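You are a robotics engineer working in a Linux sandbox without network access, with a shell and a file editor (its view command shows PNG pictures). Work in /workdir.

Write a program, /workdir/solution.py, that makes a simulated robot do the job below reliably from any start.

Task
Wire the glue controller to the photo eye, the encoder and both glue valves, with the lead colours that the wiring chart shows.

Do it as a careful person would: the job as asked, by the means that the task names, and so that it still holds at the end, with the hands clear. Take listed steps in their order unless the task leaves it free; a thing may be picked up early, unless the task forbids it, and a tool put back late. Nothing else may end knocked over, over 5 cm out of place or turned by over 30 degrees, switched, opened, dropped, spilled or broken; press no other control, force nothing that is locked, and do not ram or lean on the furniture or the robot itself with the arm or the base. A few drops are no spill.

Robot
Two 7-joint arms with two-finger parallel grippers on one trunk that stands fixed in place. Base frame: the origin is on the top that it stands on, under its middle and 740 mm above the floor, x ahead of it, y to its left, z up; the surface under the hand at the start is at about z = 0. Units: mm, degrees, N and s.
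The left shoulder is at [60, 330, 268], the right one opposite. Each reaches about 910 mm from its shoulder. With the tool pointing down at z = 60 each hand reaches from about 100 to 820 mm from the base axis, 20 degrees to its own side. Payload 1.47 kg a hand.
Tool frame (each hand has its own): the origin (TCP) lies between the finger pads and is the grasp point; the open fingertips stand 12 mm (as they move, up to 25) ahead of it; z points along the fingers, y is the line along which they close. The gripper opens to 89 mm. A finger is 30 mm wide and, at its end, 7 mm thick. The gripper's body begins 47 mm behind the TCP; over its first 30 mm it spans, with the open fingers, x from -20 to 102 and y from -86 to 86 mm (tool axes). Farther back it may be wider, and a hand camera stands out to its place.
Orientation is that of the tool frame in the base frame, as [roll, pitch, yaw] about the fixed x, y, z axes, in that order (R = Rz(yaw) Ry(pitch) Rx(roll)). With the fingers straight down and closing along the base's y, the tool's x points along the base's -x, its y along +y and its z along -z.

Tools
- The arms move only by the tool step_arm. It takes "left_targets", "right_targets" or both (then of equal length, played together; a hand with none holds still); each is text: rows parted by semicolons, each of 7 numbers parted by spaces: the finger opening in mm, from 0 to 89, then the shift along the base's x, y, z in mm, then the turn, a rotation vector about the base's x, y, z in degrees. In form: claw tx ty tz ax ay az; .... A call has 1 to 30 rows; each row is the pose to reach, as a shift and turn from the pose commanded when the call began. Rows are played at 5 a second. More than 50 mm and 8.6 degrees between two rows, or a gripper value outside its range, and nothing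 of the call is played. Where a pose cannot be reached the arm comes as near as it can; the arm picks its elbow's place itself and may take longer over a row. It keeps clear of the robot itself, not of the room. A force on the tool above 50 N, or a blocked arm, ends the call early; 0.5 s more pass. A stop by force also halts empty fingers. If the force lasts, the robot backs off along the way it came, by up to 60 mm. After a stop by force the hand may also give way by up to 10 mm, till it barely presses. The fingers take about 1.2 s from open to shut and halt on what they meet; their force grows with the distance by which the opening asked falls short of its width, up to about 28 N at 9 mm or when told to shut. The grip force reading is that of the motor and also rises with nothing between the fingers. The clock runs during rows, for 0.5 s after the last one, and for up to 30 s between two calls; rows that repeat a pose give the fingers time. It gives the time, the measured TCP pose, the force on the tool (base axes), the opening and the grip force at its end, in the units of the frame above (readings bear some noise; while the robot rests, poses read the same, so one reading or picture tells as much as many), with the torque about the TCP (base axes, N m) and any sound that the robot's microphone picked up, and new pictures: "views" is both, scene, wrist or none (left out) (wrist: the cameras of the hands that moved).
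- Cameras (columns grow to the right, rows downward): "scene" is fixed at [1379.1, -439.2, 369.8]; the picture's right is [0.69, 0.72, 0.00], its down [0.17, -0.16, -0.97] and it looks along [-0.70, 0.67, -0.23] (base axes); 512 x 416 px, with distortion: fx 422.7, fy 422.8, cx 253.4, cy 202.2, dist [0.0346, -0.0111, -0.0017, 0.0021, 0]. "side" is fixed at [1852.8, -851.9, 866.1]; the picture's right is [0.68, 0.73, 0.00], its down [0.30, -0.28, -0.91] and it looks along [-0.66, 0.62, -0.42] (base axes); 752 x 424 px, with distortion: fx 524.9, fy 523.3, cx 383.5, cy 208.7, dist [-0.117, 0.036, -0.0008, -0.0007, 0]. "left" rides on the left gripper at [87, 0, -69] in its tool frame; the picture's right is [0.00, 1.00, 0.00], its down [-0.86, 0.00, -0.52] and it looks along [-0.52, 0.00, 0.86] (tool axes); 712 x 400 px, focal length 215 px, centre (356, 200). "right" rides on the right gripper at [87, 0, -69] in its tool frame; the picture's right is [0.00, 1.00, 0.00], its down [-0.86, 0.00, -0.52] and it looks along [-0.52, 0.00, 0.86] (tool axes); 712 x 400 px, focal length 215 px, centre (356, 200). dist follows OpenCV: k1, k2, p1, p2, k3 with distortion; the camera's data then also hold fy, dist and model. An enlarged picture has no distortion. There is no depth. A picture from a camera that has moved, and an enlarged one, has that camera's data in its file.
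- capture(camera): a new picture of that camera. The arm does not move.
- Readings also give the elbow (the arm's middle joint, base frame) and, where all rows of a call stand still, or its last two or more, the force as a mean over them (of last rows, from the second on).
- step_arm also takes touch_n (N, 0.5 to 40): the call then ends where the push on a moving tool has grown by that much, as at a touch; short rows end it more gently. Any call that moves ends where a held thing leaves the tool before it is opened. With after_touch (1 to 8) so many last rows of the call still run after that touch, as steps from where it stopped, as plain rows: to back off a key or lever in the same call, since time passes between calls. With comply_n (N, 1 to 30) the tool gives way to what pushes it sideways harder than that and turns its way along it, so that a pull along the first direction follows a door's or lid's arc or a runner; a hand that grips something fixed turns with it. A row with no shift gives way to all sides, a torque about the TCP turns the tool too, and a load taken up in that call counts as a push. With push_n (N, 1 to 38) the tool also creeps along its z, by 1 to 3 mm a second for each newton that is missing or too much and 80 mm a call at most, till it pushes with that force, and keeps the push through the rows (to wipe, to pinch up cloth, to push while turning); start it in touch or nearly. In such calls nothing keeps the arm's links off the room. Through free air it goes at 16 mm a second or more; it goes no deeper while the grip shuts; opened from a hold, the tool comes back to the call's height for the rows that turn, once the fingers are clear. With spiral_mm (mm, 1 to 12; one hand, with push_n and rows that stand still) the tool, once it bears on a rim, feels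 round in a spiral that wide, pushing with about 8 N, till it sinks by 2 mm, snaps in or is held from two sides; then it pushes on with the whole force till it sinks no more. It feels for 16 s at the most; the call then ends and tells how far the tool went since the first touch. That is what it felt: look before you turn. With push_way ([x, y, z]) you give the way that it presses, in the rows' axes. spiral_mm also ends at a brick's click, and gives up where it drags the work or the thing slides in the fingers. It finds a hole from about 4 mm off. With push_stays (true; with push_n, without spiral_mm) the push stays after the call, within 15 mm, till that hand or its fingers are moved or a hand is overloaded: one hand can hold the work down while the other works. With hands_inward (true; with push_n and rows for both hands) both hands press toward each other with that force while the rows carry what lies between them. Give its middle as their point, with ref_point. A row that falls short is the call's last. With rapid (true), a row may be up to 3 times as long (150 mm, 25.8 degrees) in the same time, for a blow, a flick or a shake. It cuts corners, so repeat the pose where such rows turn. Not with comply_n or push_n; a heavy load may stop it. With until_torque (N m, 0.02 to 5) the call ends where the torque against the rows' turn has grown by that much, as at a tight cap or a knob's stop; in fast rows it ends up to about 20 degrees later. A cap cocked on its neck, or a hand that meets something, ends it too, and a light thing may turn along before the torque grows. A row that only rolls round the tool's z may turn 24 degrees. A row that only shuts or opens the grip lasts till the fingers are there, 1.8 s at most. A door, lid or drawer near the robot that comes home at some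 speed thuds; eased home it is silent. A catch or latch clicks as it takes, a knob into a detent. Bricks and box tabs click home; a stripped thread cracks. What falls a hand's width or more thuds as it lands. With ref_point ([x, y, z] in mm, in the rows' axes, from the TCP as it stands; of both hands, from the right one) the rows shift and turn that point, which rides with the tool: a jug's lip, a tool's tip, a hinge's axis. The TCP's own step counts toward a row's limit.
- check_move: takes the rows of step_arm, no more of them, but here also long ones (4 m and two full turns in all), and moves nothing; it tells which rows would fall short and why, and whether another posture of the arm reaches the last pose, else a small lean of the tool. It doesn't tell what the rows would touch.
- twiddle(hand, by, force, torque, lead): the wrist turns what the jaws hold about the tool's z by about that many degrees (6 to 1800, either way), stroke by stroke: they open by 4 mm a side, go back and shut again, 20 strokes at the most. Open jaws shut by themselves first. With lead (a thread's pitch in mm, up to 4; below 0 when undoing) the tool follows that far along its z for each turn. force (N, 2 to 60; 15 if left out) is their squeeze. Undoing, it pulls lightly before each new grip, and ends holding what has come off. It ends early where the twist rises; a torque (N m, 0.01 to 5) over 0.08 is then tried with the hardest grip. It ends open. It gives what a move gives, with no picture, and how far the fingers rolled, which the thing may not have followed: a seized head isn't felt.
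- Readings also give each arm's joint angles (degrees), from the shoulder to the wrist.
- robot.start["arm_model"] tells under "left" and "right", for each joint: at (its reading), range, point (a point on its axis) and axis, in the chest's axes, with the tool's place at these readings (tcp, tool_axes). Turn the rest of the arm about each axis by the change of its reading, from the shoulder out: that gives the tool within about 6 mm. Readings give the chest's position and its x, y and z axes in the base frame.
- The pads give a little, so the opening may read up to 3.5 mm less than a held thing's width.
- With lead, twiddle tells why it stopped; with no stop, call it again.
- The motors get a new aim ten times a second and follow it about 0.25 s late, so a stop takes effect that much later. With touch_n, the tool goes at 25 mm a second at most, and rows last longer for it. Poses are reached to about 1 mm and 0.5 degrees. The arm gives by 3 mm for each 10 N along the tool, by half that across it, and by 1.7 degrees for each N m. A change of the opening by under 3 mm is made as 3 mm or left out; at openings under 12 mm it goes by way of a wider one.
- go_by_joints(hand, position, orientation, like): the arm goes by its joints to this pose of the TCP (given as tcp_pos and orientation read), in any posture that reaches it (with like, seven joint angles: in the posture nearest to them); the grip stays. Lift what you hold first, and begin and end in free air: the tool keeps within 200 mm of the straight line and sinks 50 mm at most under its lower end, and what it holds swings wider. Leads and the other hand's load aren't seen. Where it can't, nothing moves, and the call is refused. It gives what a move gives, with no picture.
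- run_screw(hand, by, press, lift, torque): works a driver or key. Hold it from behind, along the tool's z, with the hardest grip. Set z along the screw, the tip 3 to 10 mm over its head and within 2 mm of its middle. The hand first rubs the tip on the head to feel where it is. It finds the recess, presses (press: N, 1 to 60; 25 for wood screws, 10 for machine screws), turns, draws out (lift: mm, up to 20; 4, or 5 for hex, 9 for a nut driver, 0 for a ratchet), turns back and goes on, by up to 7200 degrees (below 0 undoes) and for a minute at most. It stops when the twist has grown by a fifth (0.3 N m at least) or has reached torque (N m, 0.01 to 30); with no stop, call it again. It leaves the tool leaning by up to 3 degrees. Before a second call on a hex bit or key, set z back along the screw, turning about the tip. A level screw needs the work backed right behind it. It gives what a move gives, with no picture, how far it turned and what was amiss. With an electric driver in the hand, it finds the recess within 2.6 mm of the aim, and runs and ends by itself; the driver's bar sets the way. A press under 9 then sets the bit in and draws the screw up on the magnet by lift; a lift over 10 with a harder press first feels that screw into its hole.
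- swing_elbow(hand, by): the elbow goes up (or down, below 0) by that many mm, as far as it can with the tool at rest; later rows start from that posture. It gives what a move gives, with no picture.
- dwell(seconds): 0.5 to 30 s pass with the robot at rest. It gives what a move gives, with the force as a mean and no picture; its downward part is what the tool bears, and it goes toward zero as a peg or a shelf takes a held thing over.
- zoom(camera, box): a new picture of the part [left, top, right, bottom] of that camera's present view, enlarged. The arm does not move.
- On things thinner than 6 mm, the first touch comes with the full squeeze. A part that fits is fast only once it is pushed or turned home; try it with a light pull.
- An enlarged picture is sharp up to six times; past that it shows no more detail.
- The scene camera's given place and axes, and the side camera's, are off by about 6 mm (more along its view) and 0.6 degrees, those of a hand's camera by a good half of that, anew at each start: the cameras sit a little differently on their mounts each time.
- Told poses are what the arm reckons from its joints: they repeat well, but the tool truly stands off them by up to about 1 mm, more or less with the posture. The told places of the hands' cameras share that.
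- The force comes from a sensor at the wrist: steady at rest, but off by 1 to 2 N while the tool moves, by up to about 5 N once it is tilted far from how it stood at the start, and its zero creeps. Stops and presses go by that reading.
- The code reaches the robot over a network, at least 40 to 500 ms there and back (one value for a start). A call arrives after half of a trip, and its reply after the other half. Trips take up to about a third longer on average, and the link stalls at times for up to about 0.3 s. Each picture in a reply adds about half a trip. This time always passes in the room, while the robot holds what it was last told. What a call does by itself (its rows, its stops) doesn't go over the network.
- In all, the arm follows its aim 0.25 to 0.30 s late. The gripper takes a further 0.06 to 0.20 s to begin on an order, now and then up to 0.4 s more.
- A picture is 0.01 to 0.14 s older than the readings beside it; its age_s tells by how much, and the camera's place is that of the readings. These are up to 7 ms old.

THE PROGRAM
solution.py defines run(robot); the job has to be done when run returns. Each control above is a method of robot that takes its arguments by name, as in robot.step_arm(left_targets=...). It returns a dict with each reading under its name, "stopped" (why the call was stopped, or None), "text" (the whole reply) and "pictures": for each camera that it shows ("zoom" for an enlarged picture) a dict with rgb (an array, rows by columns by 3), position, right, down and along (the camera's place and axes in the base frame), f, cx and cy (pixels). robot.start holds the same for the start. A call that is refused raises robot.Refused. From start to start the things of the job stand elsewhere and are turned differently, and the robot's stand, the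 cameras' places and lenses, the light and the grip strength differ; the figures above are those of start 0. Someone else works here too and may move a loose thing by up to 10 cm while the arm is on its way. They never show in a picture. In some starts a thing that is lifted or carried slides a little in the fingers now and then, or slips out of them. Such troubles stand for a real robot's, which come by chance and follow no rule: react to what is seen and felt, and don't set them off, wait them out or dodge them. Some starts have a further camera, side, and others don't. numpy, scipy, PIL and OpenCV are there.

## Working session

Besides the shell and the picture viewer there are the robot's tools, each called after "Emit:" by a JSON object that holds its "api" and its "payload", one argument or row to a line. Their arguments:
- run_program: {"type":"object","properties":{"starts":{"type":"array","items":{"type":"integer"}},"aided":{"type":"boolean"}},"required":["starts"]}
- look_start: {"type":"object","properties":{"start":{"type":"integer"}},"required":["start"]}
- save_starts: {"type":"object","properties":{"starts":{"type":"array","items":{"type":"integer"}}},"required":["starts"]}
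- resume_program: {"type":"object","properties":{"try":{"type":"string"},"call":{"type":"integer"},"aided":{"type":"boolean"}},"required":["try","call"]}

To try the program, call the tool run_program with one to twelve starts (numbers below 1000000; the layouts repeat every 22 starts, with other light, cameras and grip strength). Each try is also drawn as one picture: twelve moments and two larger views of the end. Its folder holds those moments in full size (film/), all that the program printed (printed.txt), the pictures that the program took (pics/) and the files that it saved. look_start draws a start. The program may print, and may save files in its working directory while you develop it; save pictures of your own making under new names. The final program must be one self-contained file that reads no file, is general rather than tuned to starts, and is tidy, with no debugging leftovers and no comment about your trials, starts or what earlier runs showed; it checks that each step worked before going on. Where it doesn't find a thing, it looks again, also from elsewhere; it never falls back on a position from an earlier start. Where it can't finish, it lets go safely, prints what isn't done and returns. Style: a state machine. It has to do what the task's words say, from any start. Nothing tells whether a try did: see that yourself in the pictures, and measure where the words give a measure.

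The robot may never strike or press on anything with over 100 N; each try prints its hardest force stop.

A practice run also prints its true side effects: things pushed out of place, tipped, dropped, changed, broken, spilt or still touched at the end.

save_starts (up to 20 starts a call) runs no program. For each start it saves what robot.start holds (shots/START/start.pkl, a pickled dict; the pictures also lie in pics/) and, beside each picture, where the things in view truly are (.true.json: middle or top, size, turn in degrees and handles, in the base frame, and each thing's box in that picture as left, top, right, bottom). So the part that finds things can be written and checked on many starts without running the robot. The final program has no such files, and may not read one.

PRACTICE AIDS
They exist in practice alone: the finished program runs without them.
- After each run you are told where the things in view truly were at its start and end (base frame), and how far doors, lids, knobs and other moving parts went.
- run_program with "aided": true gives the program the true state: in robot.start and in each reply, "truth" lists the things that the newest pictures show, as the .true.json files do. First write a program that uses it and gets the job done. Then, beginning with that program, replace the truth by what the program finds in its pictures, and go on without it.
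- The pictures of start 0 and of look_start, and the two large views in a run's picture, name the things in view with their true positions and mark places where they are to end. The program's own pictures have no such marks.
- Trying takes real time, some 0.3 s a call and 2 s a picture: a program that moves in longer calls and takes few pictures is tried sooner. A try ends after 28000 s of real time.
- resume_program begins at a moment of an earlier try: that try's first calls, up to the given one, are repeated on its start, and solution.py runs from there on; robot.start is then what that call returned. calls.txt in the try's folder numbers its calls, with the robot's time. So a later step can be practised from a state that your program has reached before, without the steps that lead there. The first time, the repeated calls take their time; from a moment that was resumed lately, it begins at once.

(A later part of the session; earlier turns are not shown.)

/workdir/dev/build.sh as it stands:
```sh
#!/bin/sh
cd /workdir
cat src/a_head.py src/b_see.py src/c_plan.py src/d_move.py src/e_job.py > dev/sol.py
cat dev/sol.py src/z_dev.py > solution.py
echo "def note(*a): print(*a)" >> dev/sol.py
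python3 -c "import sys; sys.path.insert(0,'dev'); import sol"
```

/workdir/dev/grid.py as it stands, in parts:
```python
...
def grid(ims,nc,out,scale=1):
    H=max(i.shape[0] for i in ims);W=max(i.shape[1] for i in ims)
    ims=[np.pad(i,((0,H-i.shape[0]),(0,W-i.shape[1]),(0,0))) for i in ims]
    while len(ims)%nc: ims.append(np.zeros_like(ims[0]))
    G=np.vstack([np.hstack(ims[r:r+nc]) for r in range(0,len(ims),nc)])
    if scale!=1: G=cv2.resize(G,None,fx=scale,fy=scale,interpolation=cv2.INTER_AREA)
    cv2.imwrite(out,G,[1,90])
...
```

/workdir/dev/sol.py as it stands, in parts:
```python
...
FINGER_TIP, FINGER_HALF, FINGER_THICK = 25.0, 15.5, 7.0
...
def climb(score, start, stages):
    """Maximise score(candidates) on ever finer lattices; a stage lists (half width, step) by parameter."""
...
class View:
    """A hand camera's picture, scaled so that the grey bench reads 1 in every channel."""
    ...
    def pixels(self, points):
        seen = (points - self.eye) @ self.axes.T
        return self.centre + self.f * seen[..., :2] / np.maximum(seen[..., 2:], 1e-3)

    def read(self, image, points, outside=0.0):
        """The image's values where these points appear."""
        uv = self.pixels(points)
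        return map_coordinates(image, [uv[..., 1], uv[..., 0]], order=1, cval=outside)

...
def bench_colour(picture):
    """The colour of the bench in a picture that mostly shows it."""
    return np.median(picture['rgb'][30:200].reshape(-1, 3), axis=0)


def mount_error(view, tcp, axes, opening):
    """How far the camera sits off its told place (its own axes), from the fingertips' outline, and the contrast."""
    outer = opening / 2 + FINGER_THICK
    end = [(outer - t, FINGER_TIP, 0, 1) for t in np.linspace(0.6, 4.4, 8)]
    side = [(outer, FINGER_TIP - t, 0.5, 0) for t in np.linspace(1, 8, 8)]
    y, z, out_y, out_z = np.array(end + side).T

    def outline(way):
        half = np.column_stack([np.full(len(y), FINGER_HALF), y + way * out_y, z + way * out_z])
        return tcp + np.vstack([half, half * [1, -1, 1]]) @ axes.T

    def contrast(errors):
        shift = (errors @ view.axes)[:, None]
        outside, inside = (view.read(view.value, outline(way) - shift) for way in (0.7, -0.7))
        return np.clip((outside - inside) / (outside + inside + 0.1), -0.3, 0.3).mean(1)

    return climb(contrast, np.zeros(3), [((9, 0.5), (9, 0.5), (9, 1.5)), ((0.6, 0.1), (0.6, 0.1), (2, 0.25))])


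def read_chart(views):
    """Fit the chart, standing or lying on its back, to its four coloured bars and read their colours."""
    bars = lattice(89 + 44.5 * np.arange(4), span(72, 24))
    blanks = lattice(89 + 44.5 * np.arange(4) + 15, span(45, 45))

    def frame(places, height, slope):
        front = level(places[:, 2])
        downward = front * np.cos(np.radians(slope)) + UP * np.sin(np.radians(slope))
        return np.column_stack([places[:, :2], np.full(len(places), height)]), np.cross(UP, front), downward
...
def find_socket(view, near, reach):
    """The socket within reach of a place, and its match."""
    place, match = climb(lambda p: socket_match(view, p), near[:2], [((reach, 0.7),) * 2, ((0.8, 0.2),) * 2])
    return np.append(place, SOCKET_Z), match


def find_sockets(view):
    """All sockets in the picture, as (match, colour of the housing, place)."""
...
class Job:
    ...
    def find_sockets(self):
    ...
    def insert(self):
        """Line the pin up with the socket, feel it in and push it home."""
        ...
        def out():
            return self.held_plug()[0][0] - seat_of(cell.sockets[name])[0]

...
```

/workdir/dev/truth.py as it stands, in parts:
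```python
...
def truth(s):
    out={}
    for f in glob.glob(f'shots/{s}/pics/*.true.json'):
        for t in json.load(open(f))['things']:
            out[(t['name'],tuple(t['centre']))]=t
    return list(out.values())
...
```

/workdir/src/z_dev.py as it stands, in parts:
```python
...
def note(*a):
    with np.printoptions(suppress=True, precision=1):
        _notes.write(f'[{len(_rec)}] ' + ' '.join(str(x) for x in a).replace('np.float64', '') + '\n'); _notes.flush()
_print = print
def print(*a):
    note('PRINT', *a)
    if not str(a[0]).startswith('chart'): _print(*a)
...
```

```bash
cd /workdir; cat runs/014_start0/notes.txt; echo; cat runs/014_start3/notes.txt | head -90; echo; cat runs/014_start4/notes.txt runs/014_start12/notes.txt; ls dev
```

```text
[6] mount left [-2.4 -1.5  0. ] 0.3
[8] mount right [ 0.3  0.9 -1.8] 0.3
[11] chart [270.  14. 265.] 100.0
[11] PRINT chart: GLUE 1 - red - VALVE A
[11] PRINT chart: TRIGGER - yellow - PHOTO EYE
[11] PRINT chart: GLUE 2 - blue - VALVE B
[11] PRINT chart: SPEED - green - ENCODER
[14] {'GLUE 1': [566.7, 67.7], 'TRIGGER': [566.7, 121.4], 'GLUE 2': [567.6, 177.8], 'SPEED': [567.8, 231.6], 'VALVE A': [568.0, 364.2], 'PHOTO EYE': [566.6, -192.6], 'VALVE B': [566.6, -64.7], 'ENCODER': [568.0, 491.5]}
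[17] bench (array([ 200., -440.]), array([876., 740.]))
[19] pick left yellow [638.  -11.9   7. ] 93 TRIGGER True (4, 0, False, 14.0) 0.4
[24]   closed False 0.3 [-0.2 -0.2  0.2] [0.2 0.2 0.8] 14.0 [-0.1 -0.6  0.6 -0.1  0.2 -0.1]
[25]   ends [ 5.6 21.6]
[28]   stand-off [-11.6  20.8] [4.8 1.1 0. ] 0.8
[30]   felt False 20.9 [0.7 1.4 0.2]
[31]   push 26 False 6.7 [19.7  0.1 -1.1] [-1.3  1.   1.5  0.8  3.7 -0.5]
[32]   push 34 True -6.4 [30.4  0.  -2.4] [-2.2  1.1  1.2  0.7  6.1 -1. ]
[37]   done TRIGGER 56.6
[44] pick right yellow [704.2  14.3   7. ] 135 PHOTO EYE True (4, -8, False, 14.0) 1.2
[49]   closed False 0.4 [ 0.3 -0.3  1.4] [0.4 0.  0. ] 14.0 [-0.2  0.3 -0.1 -0.1  0.1 -0.3]
[50]   ends [-11.6  21.4]
[53]   stand-off [-11.2  22.2] [ 3.1 -2.   0. ] 0.81
[55]   stand-off [-10.8  22.4] [-0.1 -0.3  0. ] 0.9
[57]   felt False 21.2 [ 0.5 -0.7 -0.4]
[58]   push 26 False 8.1 [17.6 -0.8  0.6] [-1.5 -0.5  1.2 -0.3  4.   0.1]
[59]   push 34 True -4.4 [29.9  0.2 -1.3] [-2.4 -0.5  1.2 -0.1  6.4  0.2]
[64]   done PHOTO EYE 96.4
[69] pick left green [670.6 186.9   7. ] -82 SPEED True (4, 0, False, 14.0) 0.4
[74]   closed False 1.6 [-0.2 -0.3 -0.4] [ 0.6 -0.9  1.6] 14.0 [ 0.8 -1.   1.4  0.   0.3  0. ]
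[75]   ends [ 4.6 18. ]
[78]   stand-off [-15.2  17. ] [ 3.8 -0.6  0. ] 0.89
[80]   felt False 21.1 [ 0.   0.5 -0.6]
[81]   push 26 False -1.4 [8.8 0.7 4.1] [-0.7  0.1  0.9  0.2  1.9 -0.3]
[82]   push 34 True -9.5 [27.1  0.3  1.7] [-2.6  0.5  2.   0.3  6.8 -1. ]
[87]   done SPEED 132.8
[92] pick left green [726.1 193.2   7. ] -83 ENCODER True (4, 0, False, 14.0) 0.4
[97]   closed False 0.7 [-0.2 -0.4  0. ] [-0.2 -0.4 -0.1] 14.0 [ 0.8 -0.9  0.9  0.1 -0.   0.1]
[98]   ends [ 4.4 18. ]
[101]   stand-off [-12.8  23.2] [4.1 2.9 0. ] 0.72
[103]   stand-off [-13.  23.] [0.4 0.1 0. ] 0.78
[105]   felt False 24.7 [ 5.6  0.  -1.4]
[106]   push 26 False 24.8 [25.4  0.9  0.1] [-1.9 -1.7  7.2 -0.8  5.2  0.5]
[107]   push 34 False 21.1 [30.1 -0.4  2.6] [-2.6 -1.7 11.3 -0.8  7.1  0.5]
[112]   done ENCODER 170.8
[117] pick left red [749.5 285.6   7. ] -88 GLUE 1 True (4, 0, False, 14.0) 0.4
[122]   closed False 1.0 [ 0.  -0.4  0.1] [-0.1 -0.3  0. ] 14.0 [ 0.6  0.3  1.1 -0.1 -0.2 -0.1]
[123]   ends [ 6. 21.]
[126]   stand-off [-12.2  20.4] [4.3 1.5 0. ] 0.84
[128]   felt False 21.3 [ 0.2 -0.4  0. ]
[129]   push 26 True -2.5 [18.7 -1.5 -3. ] [-0.9  0.2  1.1  0.6  2.5 -0.1]
[134]   done GLUE 1 205.7
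[142] PRINT pick: the plug is no longer where it was
[150] PRINT pick: the plug is no longer where it was
[161] PRINT pick: the plug is no longer where it was
[166] PRINT pick: the plug is no longer where it was
[174] PRINT pick: the plug is no longer where it was
[179] PRINT pick: the plug is no longer where it was
[187] PRINT pick: the plug is no longer where it was
[192] PRINT pick: the plug is no longer where it was
[200] PRINT pick: the plug is no longer where it was
[205] pick left blue [756.1  75.1   7. ] 95 GLUE 2 True (4, -12, False, 14.0) 1.6
[210]   closed False 1.7 [-0.2  0.   0.2] [-0.4  0.   0.3] 13.5 [ 0.2 -0.4  1.  -0.3  0.  -0.2]
[211]   ends [-11.6  20.2]
[214]   stand-off [-12.2  20. ] [ 3.8 -0.8  0. ] 0.88
[216]   felt False 21.3 [ 0.1 -1.1 -0.2]
[217]   push 26 False -9.5 [15.2 -1.8 -3. ] [-1.  -0.2  7.1  0.   2.6 -0.4]
[218]   push 34 False -9.7 [33.1 -0.8 -1.8] [-2.8  0.2  8.2  0.6  6.8 -0.8]
[223]   done GLUE 2 386.5
[229] pick left blue [816.   85.4   7. ] 108 VALVE B False (-17, -12, False, 14.0) 5.8
[234]   closed False 0.3 [ 0.  -0.2 -0.3] [ 0.  -0.2 -0.2] 14.0 [-0.   0.2 -0.6  0.   0.1  0. ]
[240]   laid [705. -18. 107. -91.   6. -17.]
[245] pick right blue [721.5 -38.9   7. ] 101 VALVE B True (7, 0, False, 14.0) 0.5
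[250]   closed False 1.1 [ 0.2  0.5 -0.3] [ 0.3  0.5 -0.3] 13.5 [ 0.6  1.  -0.   0.   0.  -0.1]
[251]   ends [ 4.6 20.6]
[254]   stand-off [-12.4  21.4] [ 2.9 -0.1  0. ] 0.87
[256]   felt False 21.6 [ 1.  -2.1 -0.9]
[257]   push 26 False 7.5 [18.4 -0.3  0.6] [-1.1 -1.1  1.4 -0.7  3.   0.7]
[258]   push 34 True -5.0 [30.1  1.1 -2.1] [-2.1 -1.4  1.4 -0.9  5.7  1.1]
[263]   done VALVE B 447.8
[263] Traceback (most recent call last):
  File "solution.py", line 1140, in run
    _run(_Spy(robot))
    ~~~~^^^^^^^^^^^^^
  File "solution.py", line 1108, in run
    Job(robot).run()
    ~~~~~~~~~~~~~~^^
  File "solution.py", line 762, in run
    state = state()
  File "solution.py", line 906, in plan
    ways = [self.options(plug, min(self.views[:2], key=lambda v: np.linalg.norm(v.eye - plug.at)), sockets)
                               ~~~^^^^^^^^^^^^^^^^^^^^^^^^^^^^^^^^^^^^^^^^^^^^^^^^^^^^^^^^^^^^^^^
ValueError: min() iterable argument is empty

[263] real 1148

[6] mount left [ 0.1 -2.6 -6.2] 0.3
[8] mount right [-2.4 -1.6  9. ] 0.3
[11] chart [258.  -6. 265.] 91.0
[11] PRINT chart: GLUE 1 - red - VALVE A
[11] PRINT chart: TRIGGER - yellow - PHOTO EYE
[11] PRINT chart: GLUE 2 - blue - VALVE B
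[11] PRINT chart: SPEED - green - ENCODER
[17] {'GLUE 1': [567.0, 125.0], 'TRIGGER': [566.8, 177.6], 'GLUE 2': [566.7, 230.3], 'SPEED': [566.5, 283.1], 'VALVE A': [566.0, 415.9], 'PHOTO EYE': [565.5, -143.0], 'VALVE B': [565.7, -14.7], 'ENCODER': [565.5, 545.3]}
[20] bench (array([ 200., -392.]), array([876., 800.]))
[22] pick right yellow [641.6 135.4   7. ] 117 PHOTO EYE True (4, -8, False, 14.0) 1.2
[29]   closed False 0.0 [0.  0.2 1. ] [-0.3  0.2  1.5] 13.6 [-0.3 -0.1 -0.  -0.2  0.   0.1]
[30]   ends [-12.   20.8]
[33]   stand-off [-12.2  21.8] [ 3.2 -0.5  0. ] 0.87
[35]   felt False 20.8 [ 1.  -2.2  0.2]
[36]   push 26 False 6.6 [21.5 -0.3 -1.6] [-1.5 -2.   1.2 -0.6  3.8  0.8]
[37]   push 34 True -7.5 [32.4  1.  -2.9] [-2.1 -2.6  1.7 -0.9  5.5  1.4]
[42]   done PHOTO EYE 55.6
[47] pick left yellow [686.9 163.7   7. ] 119 TRIGGER True (4, 0, False, 14.0) 0.4
[52]   closed False 1.7 [-0.1  0.   0. ] [0.1 0.  0.5] 14.0 [ 0.4 -1.   0.3 -0.1 -0.1  0.3]
[53]   ends [-10.8  21.8]
[56]   stand-off [-11.2  21.8] [ 2.2 -3.9  0. ] 0.82
[58]   stand-off [-11.8  21.2] [ 0.1 -0.6  0. ] 0.88
[60]   felt False 21.9 [ 0.2  1.2 -0.8]
[61]   push 26 False 7.5 [17.6  0.6 -0.2] [-1.1  0.2  1.3  0.   3.  -0.1]
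[62]   push 34 True -6.9 [29.   0.1 -1.8] [-1.9  0.3  1.   0.2  5.4 -0.3]
[67]   done TRIGGER 88.9
[73] pick left green [601.1 315.6   7. ] -75 SPEED False (7, -20, False, 14.0) 6.5
[78]   closed False 1.4 [3.1 1.  1.9] [0.3 0.  0.1] 14.0 [ 1.1 -1.4  0.  -0.2 -0.2 -0. ]
[84]   laid [697. 354. 111.  90.   0.  -7.]
[89] pick left green [649.8 329.2   7. ] -79 SPEED True (4, 0, False, 14.0) 0.4
[94]   closed False 0.6 [0.2 0.  0. ] [-0.1 -0.1  0.4] 14.0 [ 0.6 -0.8  0.4 -0.3  0.1  0.2]
[95]   ends [ 7.4 19.2]
[98]   stand-off [-12.8  20.6] [ 2.1 -1.7  0. ] 0.88
[100]   felt False 21.5 [ 0.2  1.  -0.4]
[101]   push 26 False -0.1 [11.2  1.   3.2] [-0.9 -0.2  1.   0.   2.5 -0.1]
[102]   push 34 True -7.5 [37.1 -0.2 -4.8] [-2.  -0.2  1.  -0.   5.7 -0.4]
[107]   done SPEED 150.9
[112] pick left green [808.5 295.    7. ] -45 ENCODER True (10, 0, False, 14.0) 0.7
[119]   closed False 0.9 [-0.1  0.1  0.1] [0.1 0.1 0. ] 14.0 [ 0.4  0.4 -0.6 -0.2 -0.4  0.3]
[120]   ends [-11.4  22.2]
[123]   stand-off [-12.4  22. ] [ 4.6 -0.1  0. ] 0.79
[125]   felt False 21.7 [ 0.1 -0.3  0.4]
[126]   push 26 False 2.8 [11.1 -1.9  3.7] [-1.2 -0.6  1.3 -0.5  3.3  0.4]
[127]   push 34 True -9.2 [28.9 -0.5 -1.1] [-2.9 -0.9  2.4 -0.8  8.   1. ]
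[132]   done ENCODER 187.7
[137] pick left red [749.9 400.2   7. ] -65 GLUE 1 True (4, 0, False, 14.0) 0.4
[142]   closed False 0.3 [0.2 0.1 0. ] [ 0.2 -0.1  0.5] 14.0 [ 0.9 -0.  -0.7  0.   0.   0.2]
[143]   ends [ 3.6 20.6]
[146]   stand-off [-12.8  20.6] [ 2.5 -5.6  0. ] 0.8
[148]   stand-off [-12.4  20.8] [-0.3  0.1  0. ] 0.9
[150]   felt False 21.4 [ 0.7 -0.4 -0.1]
[151]   push 26 True -1.2 [12.   1.2  2.4] [-0.7  0.2  0.7  0.5  2.2 -0.3]
[156]   done GLUE 1 222.9
[171] pick left blue [787.5 192.3   7. ] 77 GLUE 2 True (4, -8, False, 14.0) 1.2
[178]   closed False -0.6 [0.1 0.2 0.8] [0.  0.3 1.5] 14.0 [-0.8 -1.5 -0.8 -0.1  0.   0.1]
[179]   ends [-11.  22.]
[182]   stand-off [-10.2  23.2] [ 2.2 -3.1  0. ] 0.85
[184]   stand-off [-10.4  22.8] [-0.1  0.1  0. ] 0.88
[186]   felt False 20.4 [ 1.2  0.2 -0.1]
[187]   push 26 True -0.0 [19.1 -0.1 -3.2] [-1.1 -0.3  1.1 -0.1  2.9  0. ]
[192]   done GLUE 2 269.4
[206] pick left blue [843.5 198.7   7. ] 88 VALVE B False (4, -20, False, 14.0) 6.3
[211]   closed False 1.1 [-0.2  0.1  1.8] [0.2 0.3 0.1] 13.6 [ 0.  -0.   0.1 -0.2 -0.1 -0.1]
[217]   laid [744. 200. 111. -90.  -0.   4.]
[232] pick left blue [747.1 213.2   7. ] 108 VALVE B True (4, 0, False, 14.0) 0.4
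[239]   closed False 0.6 [0.4 0.2 0.3] [0.6 0.  0.4] 13.6 [ 0.1 -0.3 -0.2 -0.4 -0.  -0.1]
[240]   ends [ 4.2 21.2]
[243]   stand-off [-12.   21.2] [ 3.9 -0.1  0. ] 0.87
[245]   felt False 21.3 [ 0.7  0.1 -0.2]
[246]   push 26 False 0.0 [13.   1.1  0.6] [-0.7  0.3  0.8  0.3  2.1 -0.2]
[247]   push 34 True -7.7 [27.8 -0.4  0. ] [-2.3  0.6  1.1  0.7  6.5 -1. ]
[252]   done VALVE B 350.7
[269] {'GLUE 1': [(-2.5)], 'TRIGGER': [], 'GLUE 2': [], 'SPEED': [(-2.5)], 'VALVE A': [None], 'PHOTO EYE': [(-3.5)], 'VALVE B': [(-3.5)], 'ENCODER': [(-4.5)]}
[272] {'GLUE 1': [None], 'TRIGGER': [(-3.0)], 'GLUE 2': [(-3.0)], 'SPEED': [(-2.5)], 'VALVE A': [None], 'PHOTO EYE': [(-4.0)], 'VALVE B': [(-5.0)], 'ENCODER': []}
[272] PRINT check: there is no clear way
[289] {'GLUE 1': [(-2.5)], 'TRIGGER': [], 'GLUE 2': [], 'SPEED': [(-3.0)], 'VALVE A': [None], 'PHOTO EYE': [(-3.5)], 'VALVE B': [(-5.5)], 'ENCODER': [(-3.0)]}
[293] {'GLUE 1': [None], 'TRIGGER': [(-3.0)], 'GLUE 2': [(-3.0)], 'SPEED': [(-1.0)], 'VALVE A': [None], 'PHOTO EYE': [(-4.0)], 'VALVE B': [(-3.0)], 'ENCODER': []}
[293] PRINT check: there is no clear way
[310] {'GLUE 1': [(-2.5)], 'TRIGGER': [], 'GLUE 2': [], 'SPEED': [(-2.5)], 'VALVE A': [None], 'PHOTO EYE': [(-2.5)], 'VALVE B': [(-5.5)], 'ENCODER': [(-4.0)]}
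[313] {'GLUE 1': [None], 'TRIGGER': [(-3.0)], 'GLUE 2': [(-2.0)], 'SPEED': [(-1.5)], 'VALVE A': [None], 'PHOTO EYE': [(-3.5)], 'VALVE B': [(-4.5)], 'ENCODER': []}
[313] PRINT check: there is no clear way
[330] {'GLUE 1': [(-2.0)], 'TRIGGER': [], 'GLUE 2': [], 'SPEED': [(-2.5)], 'VALVE A': [None], 'PHOTO EYE': [(-3.0)], 'VALVE B': [(-5.0)], 'ENCODER': [(-4.0)]}
[333] {'GLUE 1': [None], 'TRIGGER': [(-2.5)], 'GLUE 2': [(-2.5)], 'SPEED': [(-1.5)], 'VALVE A': [None], 'PHOTO EYE': [(-3.0)], 'VALVE B': [(-5.0)], 'ENCODER': []}
[333] PRINT check: there is no clear way
[348] {'GLUE 1': [(-3.5)], 'TRIGGER': [], 'GLUE 2': [], 'SPEED': [(-2.5)], 'VALVE A': [None], 'PHOTO EYE': [(-3.5)], 'VALVE B': [(-5.5)], 'ENCODER': [(-4.5)]}
[351] {'GLUE 1': [None], 'TRIGGER': [(-3.0)], 'GLUE 2': [(-2.0)], 'SPEED': [(-3.0)], 'VALVE A': [None], 'PHOTO EYE': [(-4.0)], 'VALVE B': [(-5.5)], 'ENCODER': []}
[351] PRINT check: there is no clear way
[369] {'GLUE 1': [(-2.0)], 'TRIGGER': [], 'GLUE 2': [], 'SPEED': [(-2.5)], 'VALVE A': [None], 'PHOTO EYE': [(-4.0)], 'VALVE B': [(-5.0)], 'ENCODER': [(-5.0)]}
[374] {'GLUE 1': [None], 'TRIGGER': [(-3.0)], 'GLUE 2': [(-2.0)], 'SPEED': [(-1.5)], 'VALVE A': [None], 'PHOTO EYE': [(-3.5)], 'VALVE B': [(-5.0)], 'ENCODER': []}
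[374] PRINT check: there is no clear way

[6] mount left [-0.7  1.5  5. ] 0.28
[8] mount right [-1.6  2.5 11. ] 0.3
[14] chart [178. 130.  19.] 90.0
[14] PRINT chart: GLUE 1 - red - VALVE A
[14] PRINT chart: TRIGGER - yellow - PHOTO EYE
[14] PRINT chart: GLUE 2 - blue - VALVE B
[14] PRINT chart: SPEED - green - ENCODER
[23] PRINT find_sockets: a pose is out of reach
[24] PRINT Not done: GLUE 1 to VALVE A, TRIGGER to PHOTO EYE, GLUE 2 to VALVE B, SPEED to ENCODER
[24] real 59
[6] mount left [ 4.1 -0.4  8.5] 0.3
[8] mount right [-1.1 -3.6  5.2] 0.3
[11] chart [244.  74. 265.] 93.0
[11] PRINT chart: GLUE 1 - red - VALVE A
[11] PRINT chart: TRIGGER - yellow - PHOTO EYE
[11] PRINT chart: GLUE 2 - blue - VALVE B
[11] PRINT chart: SPEED - green - ENCODER
[20] PRINT find_sockets: a pose is out of reach
[21] PRINT Not done: GLUE 1 to VALVE A, TRIGGER to PHOTO EYE, GLUE 2 to VALVE B, SPEED to ENCODER
[21] real 43
base.py
build.sh
chartm.py
charto.py
geo.py
grid.py
kin.py
mont.py
reach.py
rect.py
show.py
sol.py
survey_sol.py
t_col.py
t_plan.py
t_plugs.py
t_sock.py
truth.py
```

View /workdir/runs/014_start0/film.png

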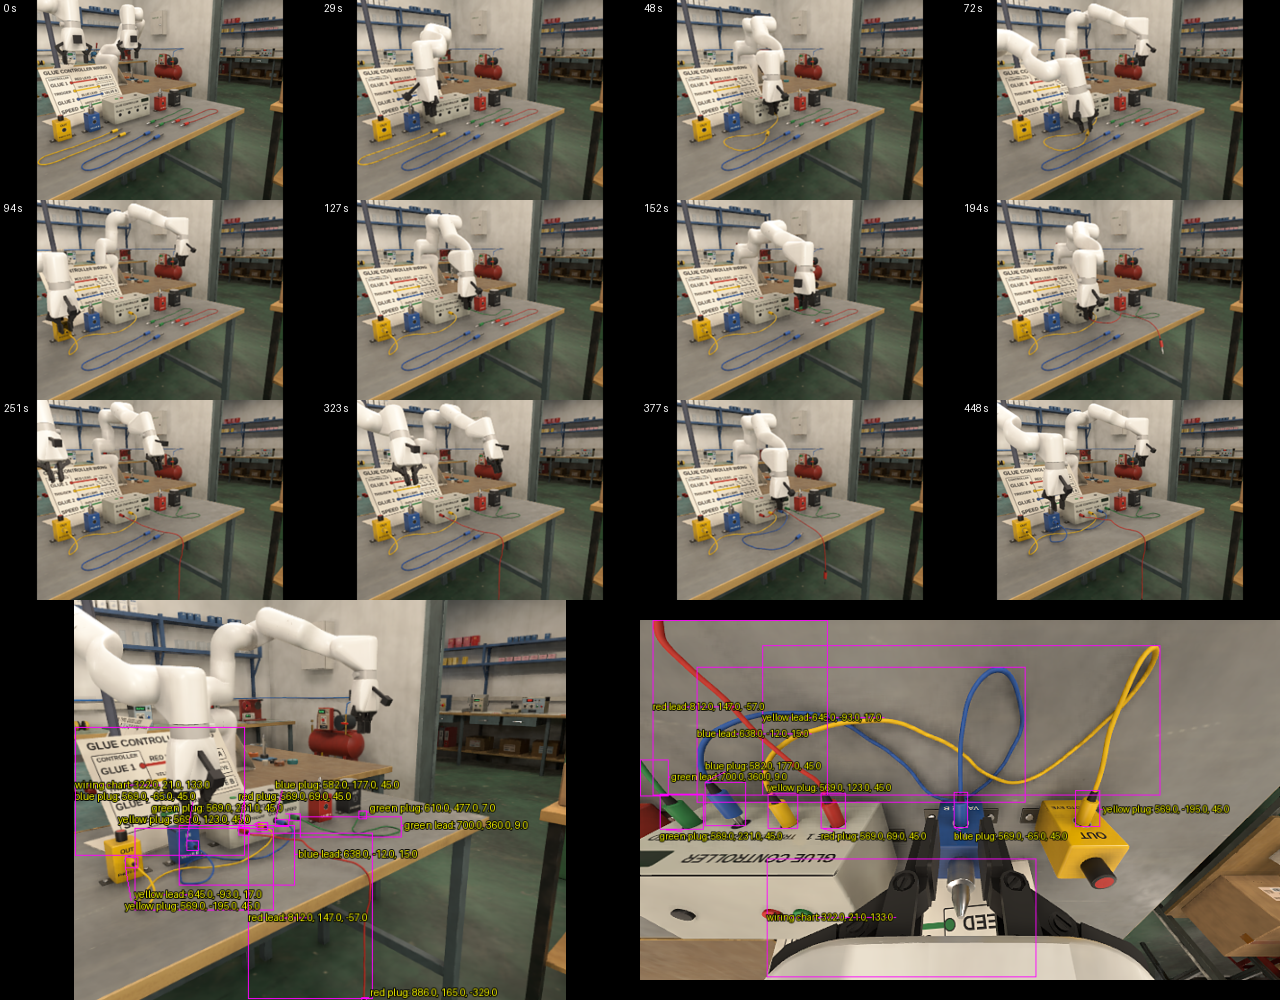

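```bash
cd /workdir; cat > dev/lg.py <<'E'
import pickle, cv2, numpy as np, sys
sys.path.insert(0,'/workdir/dev')
def load(d):
    st, rec = pickle.load(open(f'/workdir/runs/{d}/log.pkl','rb'))
    return st, rec
def pic(reply, key=None):
    p = reply['pictures']; p = p[key] if key else next(iter(p.values()))
    rgb = p['rgb']
    if rgb.ndim < 3: rgb = cv2.imdecode(rgb, 1)
    return dict(p, rgb=rgb)
def pose(reply, hand):
    import sol
    from scipy.spatial.transform import Rotation
    ax = Rotation.from_euler('xyz',[reply[hand+'_orientation']],degrees=True).as_matrix()
    return np.array(reply[hand+'_tcp_pos']), ax[0]
E
cat > dev/t_cal.py <<'E'
from lg import *
import sol
from grid import grid
ims=[]
for s in (0,3,4,12):
    st,rec=load(f'014_start{s}')
    last=None
    for i,(n,kw,r) in enumerate(rec[:9]):
        if n=='step_arm': last=r
        if n=='capture': bc=sol.bench_colour(pic(r))
        if n=='zoom':
            hand=kw['camera']; p=pic(r); tcp,ax=pose(last,hand); w=last[hand+'_grip_width']
            v=sol.View(p,np.zeros(3),bc)
            e,c=sol.mount_error(v,tcp,ax,w)
            print(s,hand,w,e.round(1),round(c,2),p['rgb'].shape,p['f'])
            v=sol.View(p,e,bc); im=p['rgb'].copy()
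            for sg in (1,-1):
                pts=np.array([[15.5,sg*w/2,25],[15.5,sg*(w/2+7),25],[15.5,sg*(w/2+7),15],[15.5,sg*w/2,15]])@ax.T+tcp
                for u in v.pixels(pts): cv2.circle(im,tuple(np.round(u).astype(int)),2,(255,0,0),-1)
            ims.append(im)
grid(ims,2,'/workdir/view/cal.png',0.9)
E
cat dev/grid.py; python3 dev/t_cal.py
```

```text
import sys,cv2,numpy as np
def grid(ims,nc,out,scale=1):
    H=max(i.shape[0] for i in ims);W=max(i.shape[1] for i in ims)
    ims=[np.pad(i,((0,H-i.shape[0]),(0,W-i.shape[1]),(0,0))) for i in ims]
    while len(ims)%nc: ims.append(np.zeros_like(ims[0]))
    G=np.vstack([np.hstack(ims[r:r+nc]) for r in range(0,len(ims),nc)])
    if scale!=1: G=cv2.resize(G,None,fx=scale,fy=scale,interpolation=cv2.INTER_AREA)
    cv2.imwrite(out,G,[1,90])
if __name__=='__main__':
    grid([cv2.imread(f) for f in sys.argv[3:]],int(sys.argv[2]),sys.argv[1])
0 left 29.7 [-2.4 -1.5  0. ] 0.3 (400, 712, 3) 957.5
0 right 29.7 [ 0.3  0.9 -1.8] 0.3 (400, 712, 3) 957.5
3 left 29.5 [ 0.1 -2.5 -6.5] 0.3 (400, 712, 3) 957.5
3 right 29.5 [-2.4 -1.6  9. ] 0.3 (400, 712, 3) 957.5
4 left 30.0 [-0.8  1.5  4.8] 0.28 (400, 712, 3) 957.5
4 right 30.0 [-1.6  2.5 11. ] 0.3 (400, 712, 3) 957.5
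12 left 29.6 [ 4.1 -0.4  8.5] 0.3 (400, 712, 3) 957.5
12 right 30.0 [-1.1 -3.6  5.2] 0.3 (400, 712, 3) 957.5
```

View /workdir/view/cal.png

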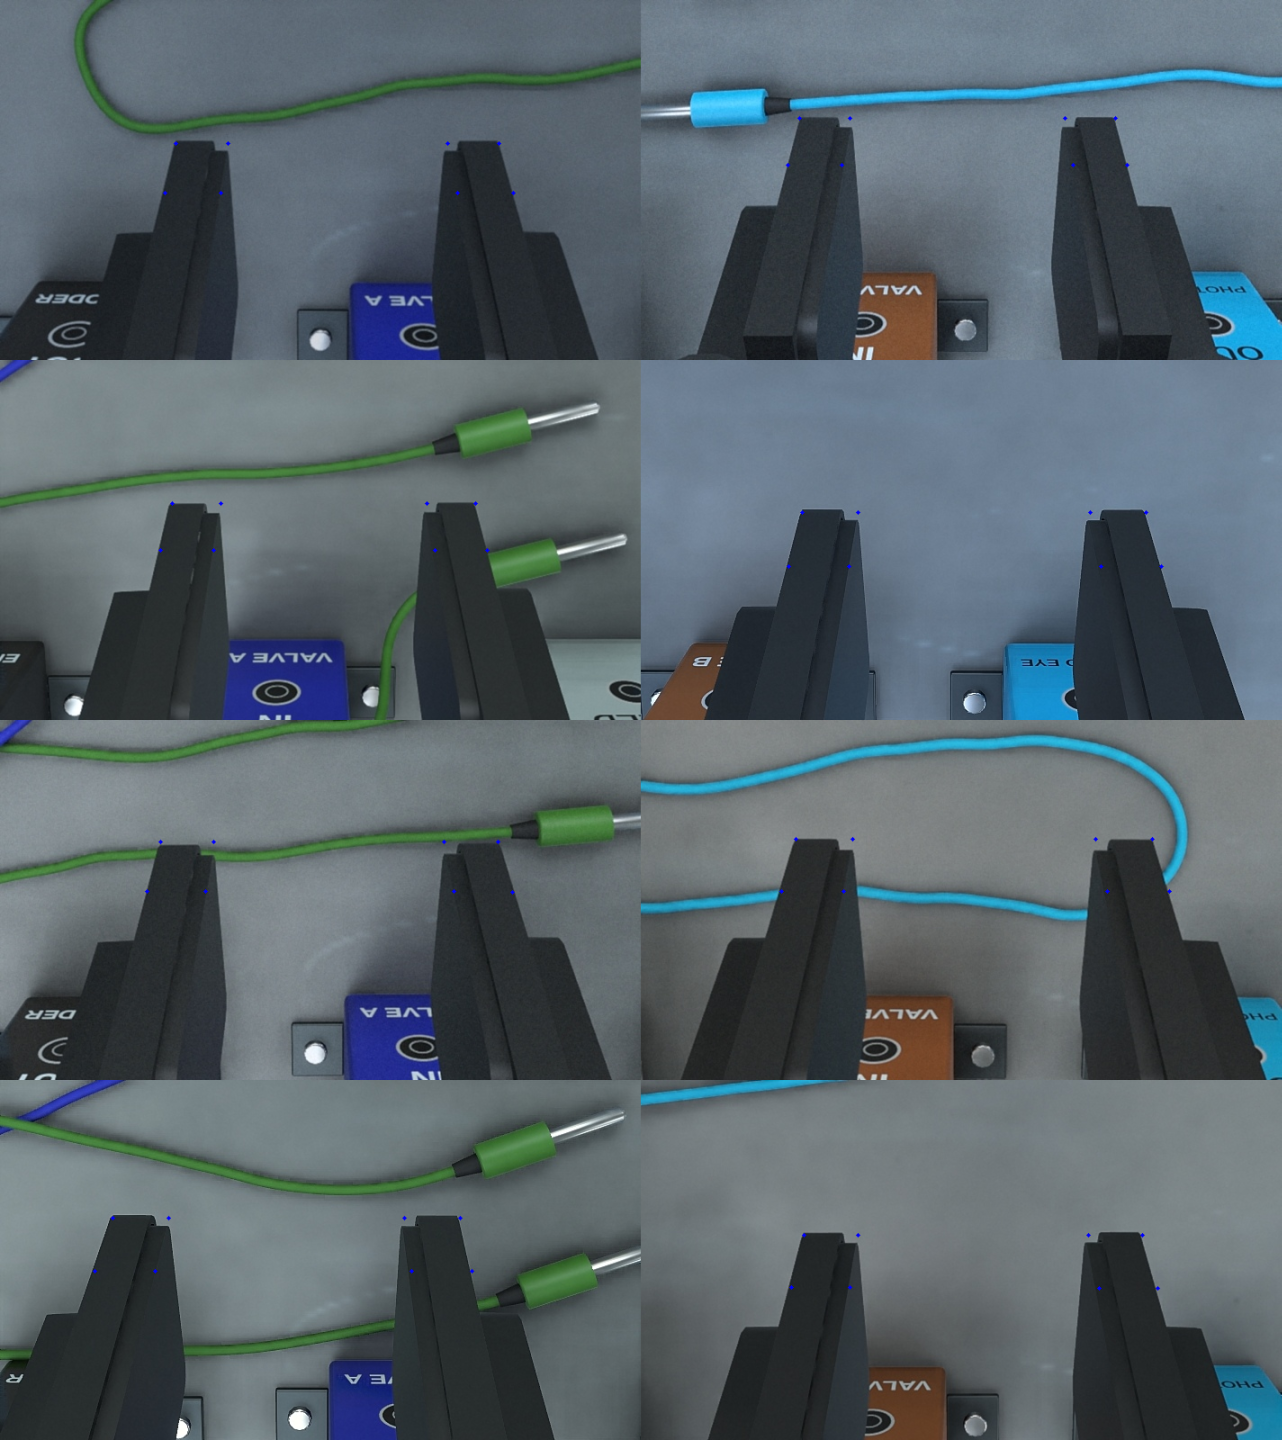

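```bash
cd /workdir; cat dev/truth.py | head -40; cat > dev/t_s2.py <<'E'
from lg import *
import sol
from grid import grid
def calib(rec):
    last=None; out={}
    for i,(n,kw,r) in enumerate(rec[:9]):
        if n=='step_arm': last=r
        if n=='capture': bc=sol.bench_colour(pic(r))
        if n=='zoom':
            hand=kw['camera']; p=pic(r); tcp,ax=pose(last,hand); w=last[hand+'_grip_width']
            e,c=sol.mount_error(sol.View(p,np.zeros(3),bc),tcp,ax,w)
            out[hand]=(e,bc)
    return out
if __name__=='__main__':
  ims=[]
  for s in (0,3,4,12):
    st,rec=load(f'014_start{s}'); C=calib(rec)
    for i,(n,kw,r) in enumerate(rec[:24]):
        if n=='zoom' and tuple(kw['box'])==tuple(map(float,sol.ROW_BOX)):
            hand=kw['camera']; p=pic(r); v=sol.View(p,*C[hand])
            f=sol.find_sockets(v)
            print(s,i,hand,[(round(m,2),h,pl[:2].round(1).tolist()) for m,h,pl in f])
            if s in(4,12): ims.append(p['rgb'][...,::-1].copy())
  grid(ims[:4]+ims[-6:-2],2,'/workdir/view/sock.png',1)
E
python3 dev/t_s2.py | sed 's/np.float64//g'; python3 - <<'E'
import json,glob
for s in (0,3,4,12):
    t=json.load(open(glob.glob(f'/workdir/shots/{s}/pics/*scene*.true.json')[0]))
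    t=t if isinstance(t,list) else t.get('things',t)
    print(s,[(x['name'],x.get('middle') or x.get('top')) for x in t if 'plug' not in x['name'] and 'lead' not in x['name']])
E
```

```text
import json,glob,os,numpy as np
def truth(s):
    out={}
    for f in glob.glob(f'shots/{s}/pics/*.true.json'):
        for t in json.load(open(f))['things']:
            out[(t['name'],tuple(t['centre']))]=t
    return list(out.values())
if __name__=='__main__':
    for s in sorted(int(s) for s in os.listdir('shots')):
        T=truth(s)
        line=f'{s}: '
        for t in sorted(T,key=lambda t:t['name']):
            if 'plug' in t['name']:
                lead=[l for l in T if l['name']==t['name'].replace('plug','lead')][0]
                c=np.array(t['centre']); cs=np.array(lead['corners']); e=cs[np.argmin(np.linalg.norm(cs-c,axis=1))]
                d=c-e
                line+=f"{t['name'][0]}({c[0]:.0f},{c[1]:.0f},{c[2]:.0f},{np.degrees(np.arctan2(d[1],d[0])):.0f}) "
            elif 'lead' not in t['name']: line+=f"[{t['name']} {t['centre'][:2]} {t['yaw']}] "
        print(line)
0 12 left [(0.84, 'grey', [567.6, 177.8]), (0.87, 'grey', [567.8, 231.6]), (0.86, 'red', [568.0, 364.2]), (0.82, 'black', [568.0, 491.5])]
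0 13 right [(0.88, 'yellow', [566.6, -192.6]), (0.88, 'blue', [566.6, -64.7]), (0.89, 'grey', [566.7, 67.7]), (0.87, 'grey', [566.7, 121.4])]
3 12 left [(0.86, 'black', [565.2, 545.6]), (0.9, 'grey', [566.4, 283.8]), (0.89, 'red', [565.8, 415.9]), (0.86, 'grey', [566.8, 178.6]), (0.88, 'grey', [566.5, 231.1])]
3 13 right [(0.94, 'yellow', [565.5, -143.0]), (0.93, 'blue', [565.7, -14.7]), (0.92, 'grey', [565.6, 117.7])]
3 15 left [(0.89, 'grey', [566.5, 230.1]), (0.91, 'grey', [566.4, 283.0]), (0.89, 'red', [566.0, 415.6]), (0.83, 'black', [565.5, 545.7]), (0.86, 'grey', [566.8, 124.8]), (0.87, 'grey', [566.7, 177.3])]
3 16 right [(0.94, 'yellow', [565.3, -143.8]), (0.92, 'blue', [565.5, -15.5])]
4 15 left [(0.85, 'black', [567.8, 493.6]), (0.88, 'red', [568.6, 365.6]), (0.86, 'grey', [569.8, 182.1]), (0.89, 'grey', [569.5, 234.6])]
4 16 right [(0.9, 'yellow', [566.8, -195.3]), (0.89, 'blue', [567.2, -66.6]), (0.87, 'grey', [567.5, 64.0]), (0.85, 'grey', [567.5, 116.4])]
4 18 left [(0.84, 'black', [567.2, 493.2]), (0.89, 'red', [568.0, 364.7]), (0.86, 'grey', [569.5, 128.1]), (0.87, 'grey', [569.0, 180.4]), (0.9, 'grey', [568.8, 233.2])]
4 19 right [(0.91, 'yellow', [567.0, -195.7]), (0.87, 'blue', [567.2, -67.7]), (0.84, 'grey', [567.4, 62.2])]
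12 12 left [(0.92, 'grey', [567.3, 180.0]), (0.93, 'grey', [567.5, 233.6]), (0.93, 'red', [567.7, 365.6]), (0.91, 'black', [567.8, 493.3])]
12 13 right [(0.89, 'grey', [565.5, 118.0]), (0.91, 'yellow', [566.3, -195.5]), (0.91, 'blue', [566.0, -67.0]), (0.9, 'grey', [565.6, 65.0])]
12 15 left [(0.91, 'grey', [567.0, 126.2]), (0.93, 'grey', [567.0, 179.3]), (0.93, 'grey', [567.0, 232.7]), (0.93, 'red', [567.2, 364.7]), (0.89, 'black', [567.5, 492.2])]
12 16 right [(0.92, 'yellow', [566.2, -196.2]), (0.89, 'blue', [566.0, -68.0]), (0.88, 'grey', [565.5, 63.8])]
0 [('wiring chart', None)]
3 [('wiring chart', None)]
4 [('wiring chart', None)]
12 [('wiring chart', None)]
```

```bash
cd /workdir; python3 - <<'E'
import re
p='src/b_see.py'; s=open(p).read()
old=s[s.index("def mount_error("):s.index("def read_chart(")]
new='''def mount_error(view, tcp, axes, opening):
    """How far the camera sits off its told place (its own axes), from the fingertips' outline, and the contrast."""
    outer = opening / 2 + FINGER_THICK
    end = [(outer - t, FINGER_TIP, 0, 1) for t in np.linspace(0.9, 4.4, 8)]
    side = [(outer, FINGER_TIP - t, 0.5, 0) for t in np.linspace(1, 10, 10)]
    y, z, out_y, out_z = np.array(end + side).T

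    def outline(way):
        half = np.column_stack([np.full(len(y), FINGER_HALF), y + way * out_y, z + way * out_z])
        return tcp + np.vstack([half, half * [1, -1, 1]]) @ axes.T

    def contrast(errors, gap):
        shift = (errors @ view.axes)[:, None]
        outside, inside = (np.minimum(view.read(view.value, outline(way) - shift), 0.9) for way in (gap, -gap))
        return (outside - inside).mean(1)

    rough, _ = climb(lambda e: contrast(e, 0.9), np.zeros(3), [((12, 0.6), (12, 0.6), (18, 1.5))])
    return climb(lambda e: contrast(e, 0.3), rough, [((0.8, 0.1), (0.8, 0.1), (4, 0.25))])


'''
open(p,'w').write(s.replace(old,new))
E
sh dev/build.sh; cat > dev/t_cal2.py <<'E'
from lg import *
import sol
from t_s2 import calib
from scipy.optimize import least_squares
YS=np.array([-195,-65,69,123,177,231,365,495.])
for s in (0,3,4,12):
    st,rec=load(f'014_start{s}'); C=calib(rec)
    ys=YS+(50 if s==3 else 0)
    for hand in sol.HANDS:
        obs=[]
        for i,(n,kw,r) in enumerate(rec):
            if n=='zoom' and kw['camera']==hand and tuple(kw['box'])==tuple(map(float,sol.ROW_BOX)):
                p=pic(r); v=sol.View(p,*C[hand])
                for m,h,pl in sol.find_sockets(v):
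                    y=ys[np.argmin(abs(ys-pl[1]))]
                    obs.append((v,pl,y))
        dy=np.array([[pl[1]-y,y-v.eye[1],pl[0]] for v,pl,y in obs])
        k,b=np.polyfit(dy[:,1],dy[:,0],1)
        so=[]
        for i,(n,kw,r) in enumerate(rec):
            if n=='zoom' and kw['camera']==hand and tuple(kw['box'])==tuple(map(float,sol.FINGER_BOX)):
                v=sol.View(pic(r),*C[hand])
                if abs(v.eye[0]-720)<25 and v.eye[2]>115:
                    y=ys[np.argmin(abs(ys-v.eye[1]))]
                    pl,m=sol.find_socket(v,(568,y),7); so.append((round(pl[0],1),round(pl[1]-y,1)))
        print(s,hand,C[hand][0].round(1),'scale %.4f off %.1f x %.1f'%(k,b,dy[:,2].mean()),so)
E
python3 dev/t_cal2.py | sed 's/np.float64//g'
```

```text
0 left [-2.2 -1.2 -0.2] scale -0.0117 off -2.0 x 567.4 [((570.6), (-0.7)), ((570.6), (-0.3)), ((571.3), (-0.7)), ((571.7), (-0.7)), ((570.1), (-0.2)), ((570.3), (-0.3))]
0 right [ 0.4  0.9 -2.5] scale -0.0095 off 0.9 x 566.6 [((568.9), (0.2)), ((568.9), (0.0)), ((569.1), (0.2))]
3 left [ 0.3 -2.5 -6.5] scale -0.0124 off 1.8 x 566.2 [((568.5), (0.3)), ((568.7), (0.0)), ((568.2), (0.2)), ((569.7), (0.0)), ((569.0), (0.2)), ((568.7), (0.2)), ((568.3), (0.0)), ((568.5), (0.0)), ((569.2), (-0.2))]
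3 right [-2.2 -1.3  8.8] scale -0.0102 off 1.1 x 565.1 [((568.0), (1.4))]
4 left [-0.9  1.2  6. ] scale -0.0244 off 0.6 x 569.1 []
4 right [-1.4  2.5 11.2] scale -0.0218 off -1.8 x 567.2 []
12 left [ 4.4 -0.2  8.2] scale -0.0137 off -0.4 x 567.1 []
12 right [-0.8 -3.4  4.8] scale -0.0121 off -2.0 x 565.6 []
```

```bash
cd /workdir; python3 - <<'E'
import sys,pickle; sys.path.insert(0,'dev')
from truth import truth
import numpy as np
for s in (0,1,2,3,4,5,6,7,9,12,13,30):
    T=truth(s); st=pickle.load(open(f'shots/{s}/start.pkl','rb'))
    print(s,sorted(round(t['centre'][2]) for t in T if 'plug' in t['name']),st['chest position'],np.round(st['chest axes'][2],4),[round(st['pictures'][h]['f'],1) for h in('left','right')],[(t['name'],t['centre']) for t in T if 'plug' not in t['name'] and 'lead' not in t['name']])
E
```

```text
0 [7, 7, 7, 7, 7, 7, 7, 7] [-0.0, 0.0, 268.1] [0. 0. 1.] [215.4, 215.4] [('wiring chart', [322.0, 21.0, 133.0])]
1 [7, 7, 7, 7, 7, 7, 7, 7] [-0.1, -0.0, 267.9] [0. 0. 1.] [215.4, 215.4] [('wiring chart', [288.0, 101.0, 133.0])]
2 [7, 7, 7, 7, 7, 7, 7, 7] [-0.1, -0.0, 268.1] [0. 0. 1.] [215.4, 215.4] [('wiring chart', [318.0, 52.0, 133.0])]
3 [7, 7, 7, 7, 7, 7, 7, 7] [0.0, -0.1, 267.9] [0. 0. 1.] [215.4, 215.4] [('wiring chart', [312.0, -5.0, 133.0])]
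4 [7, 7, 7, 7, 7, 7, 7, 7] [0.1, -0.1, 268.1] [0. 0. 1.] [215.4, 215.4] [('wiring chart', [295.0, 126.0, 76.0])]
5 [7, 7, 7, 7, 7, 7, 7, 7] [-0.1, 0.2, 268.0] [0. 0. 1.] [215.4, 215.4] [('wiring chart', [316.0, 87.0, 133.0])]
6 [7, 7, 7, 7, 7, 7, 7, 7] [0.1, -0.0, 268.2] [0. 0. 1.] [215.4, 215.4] [('wiring chart', [311.0, -11.0, 133.0])]
7 [7, 7, 7, 7, 7, 7, 7, 7] [-0.1, -0.0, 268.0] [0. 0. 1.] [215.4, 215.4] [('wiring chart', [293.0, -25.0, 133.0])]
9 [7, 7, 7, 7, 7, 7, 7, 7] [0.1, 0.1, 268.0] [0. 0. 1.] [215.4, 215.4] [('wiring chart', [314.0, 140.0, 133.0])]
12 [7, 7, 7, 7, 7, 7, 7, 7] [-0.0, 0.1, 268.0] [0. 0. 1.] [215.4, 215.4] [('wiring chart', [297.0, 81.0, 133.0])]
13 [7, 7, 7, 7, 7, 7, 7, 7] [-0.1, -0.1, 268.1] [0. 0. 1.] [215.4, 215.4] [('wiring chart', [328.0, 28.0, 133.0])]
30 [7, 7, 7, 7, 7, 7, 7, 7] [0.1, 0.1, 268.1] [0. 0. 1.] [215.4, 215.4] [('wiring chart', [312.0, 52.0, 133.0])]
```

```bash
cd /workdir; cat > dev/t_show.py <<'E'
from lg import *
from grid import grid
d=sys.argv[1]; st,rec=load(d); ims=[]
for i in map(int,sys.argv[4:]):
    while not rec[i-1][2]['pictures']: i-=1
    im=pic(rec[i-1][2])['rgb'][...,::-1].copy(); cv2.putText(im,str(i),(5,25),0,0.9,(255,0,255),2); ims.append(im)
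grid(ims,int(sys.argv[2]),'/workdir/view/show.png',float(sys.argv[3]))
E
python3 dev/t_show.py 014_start0 2 0.9 92 98 103 214 75 78; python3 - <<'E'
import sys; sys.path.insert(0,'/workdir/dev')
from lg import *
st,rec=load('014_start0')
for i in list(range(102,108))+list(range(78,82)):
    n,kw,r=rec[i]
    if n=='step_arm': print(i+1,{k:v for k,v in kw.items() if 'targets' not in k},r['t'],r['left_tcp_pos'],r['left_orientation'],r['left_ft_force'],r['left_moment'],r['left_grip_width'],r['stopped'])
print(rec[106][2]['text'])
E
```

```text
104 {} 158.2 [630.1, 494.0, 65.6] [-180.0, 3.8, 0.2] [-0.2, -0.3, -0.4] [0.03, -0.02, 0.0] 14.0 None
105 {'touch_n': 7} 159.9 [619.1, 493.9, 67.0] [-179.9, 3.2, 0.1] [5.6, 0.0, -1.4] [0.06, -0.17, -0.02] 13.5 None
106 {'push_n': 26, 'push_way': [-1, 0, 0], 'comply_n': 1} 162.2 [617.6, 492.8, 72.7] [-179.5, -1.2, -0.8] [25.4, 0.9, 0.1] [0.05, -0.54, -0.1] 13.5 None
107 {'push_n': 34, 'push_way': [-1, 0, 0], 'comply_n': 1} 164.5 [613.2, 492.8, 76.8] [-179.5, -3.1, -0.8] [30.1, -0.4, 2.6] [0.01, -0.65, -0.03] 13.5 None
108 {} 165.7 [613.6, 493.1, 76.1] [-179.6, -2.3, -0.7] [24.4, -0.2, 4.2] [0.05, -0.41, -0.04] 13.5 None
79 {} 120.1 [629.1, 230.2, 66.1] [179.8, 4.3, 0.0] [-0.1, -0.4, -0.3] [0.06, -0.02, 0.01] 14.0 None
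80 {'touch_n': 7} 121.9 [615.0, 230.7, 66.1] [179.9, 4.3, 0.0] [0.0, 0.5, -0.6] [0.06, -0.03, -0.04] 14.0 None
81 {'push_n': 26, 'push_way': [-1, 0, 0], 'comply_n': 1} 124.2 [591.7, 231.1, 66.9] [179.7, 2.1, 0.2] [8.8, 0.7, 4.1] [0.05, -0.02, -0.03] 14.0 None
82 {'push_n': 34, 'push_way': [-1, 0, 0], 'comply_n': 1} 126.5 [581.7, 231.5, 68.0] [179.0, -2.8, 0.3] [27.1, 0.3, 1.7] [0.03, -0.39, -0.05] 13.5 None
t: 164.5
left_tcp_pos: [613.2, 492.8, 76.8]
left_orientation: [-179.5, -3.1, -0.8]
left_ft_force: [30.1, -0.4, 2.6]
left_mean force: [30.5, 0.71, 0.72]
left_moment: [0.01, -0.65, -0.03]
left_grip_width: 13.5
left_gripper_force: 28.3
left_joint angles: [-18.1, 28.6, 1.7, 105.1, -0.5, 43.1, -17.0]
left_elbow: [237.8, 385.9, 500.0]
right_tcp_pos: [480.2, -520.3, 260.0]
right_orientation: [179.9, -0.2, 0.2]
right_ft_force: [0.4, 0.4, -0.3]
right_mean force: [0.41, 0.38, -0.34]
right_moment: [-0.06, 0.05, -0.01]
right_grip_width: 20.0
right_gripper_force: 0.2
right_joint angles: [-8.0, -3.0, -16.0, 114.8, -0.9, 67.8, -23.8]
right_elbow: [93.1, -349.0, 563.2]
left joints allow a turn about the tool's z of: [190.0, -230.0]
chest position: [-0.0, 0.0, 268.1]
chest axes: [[1.0, 0.0, 0.0001], [0.0, 1.0, 0.0], [-0.0001, 0.0, 1.0]]
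```

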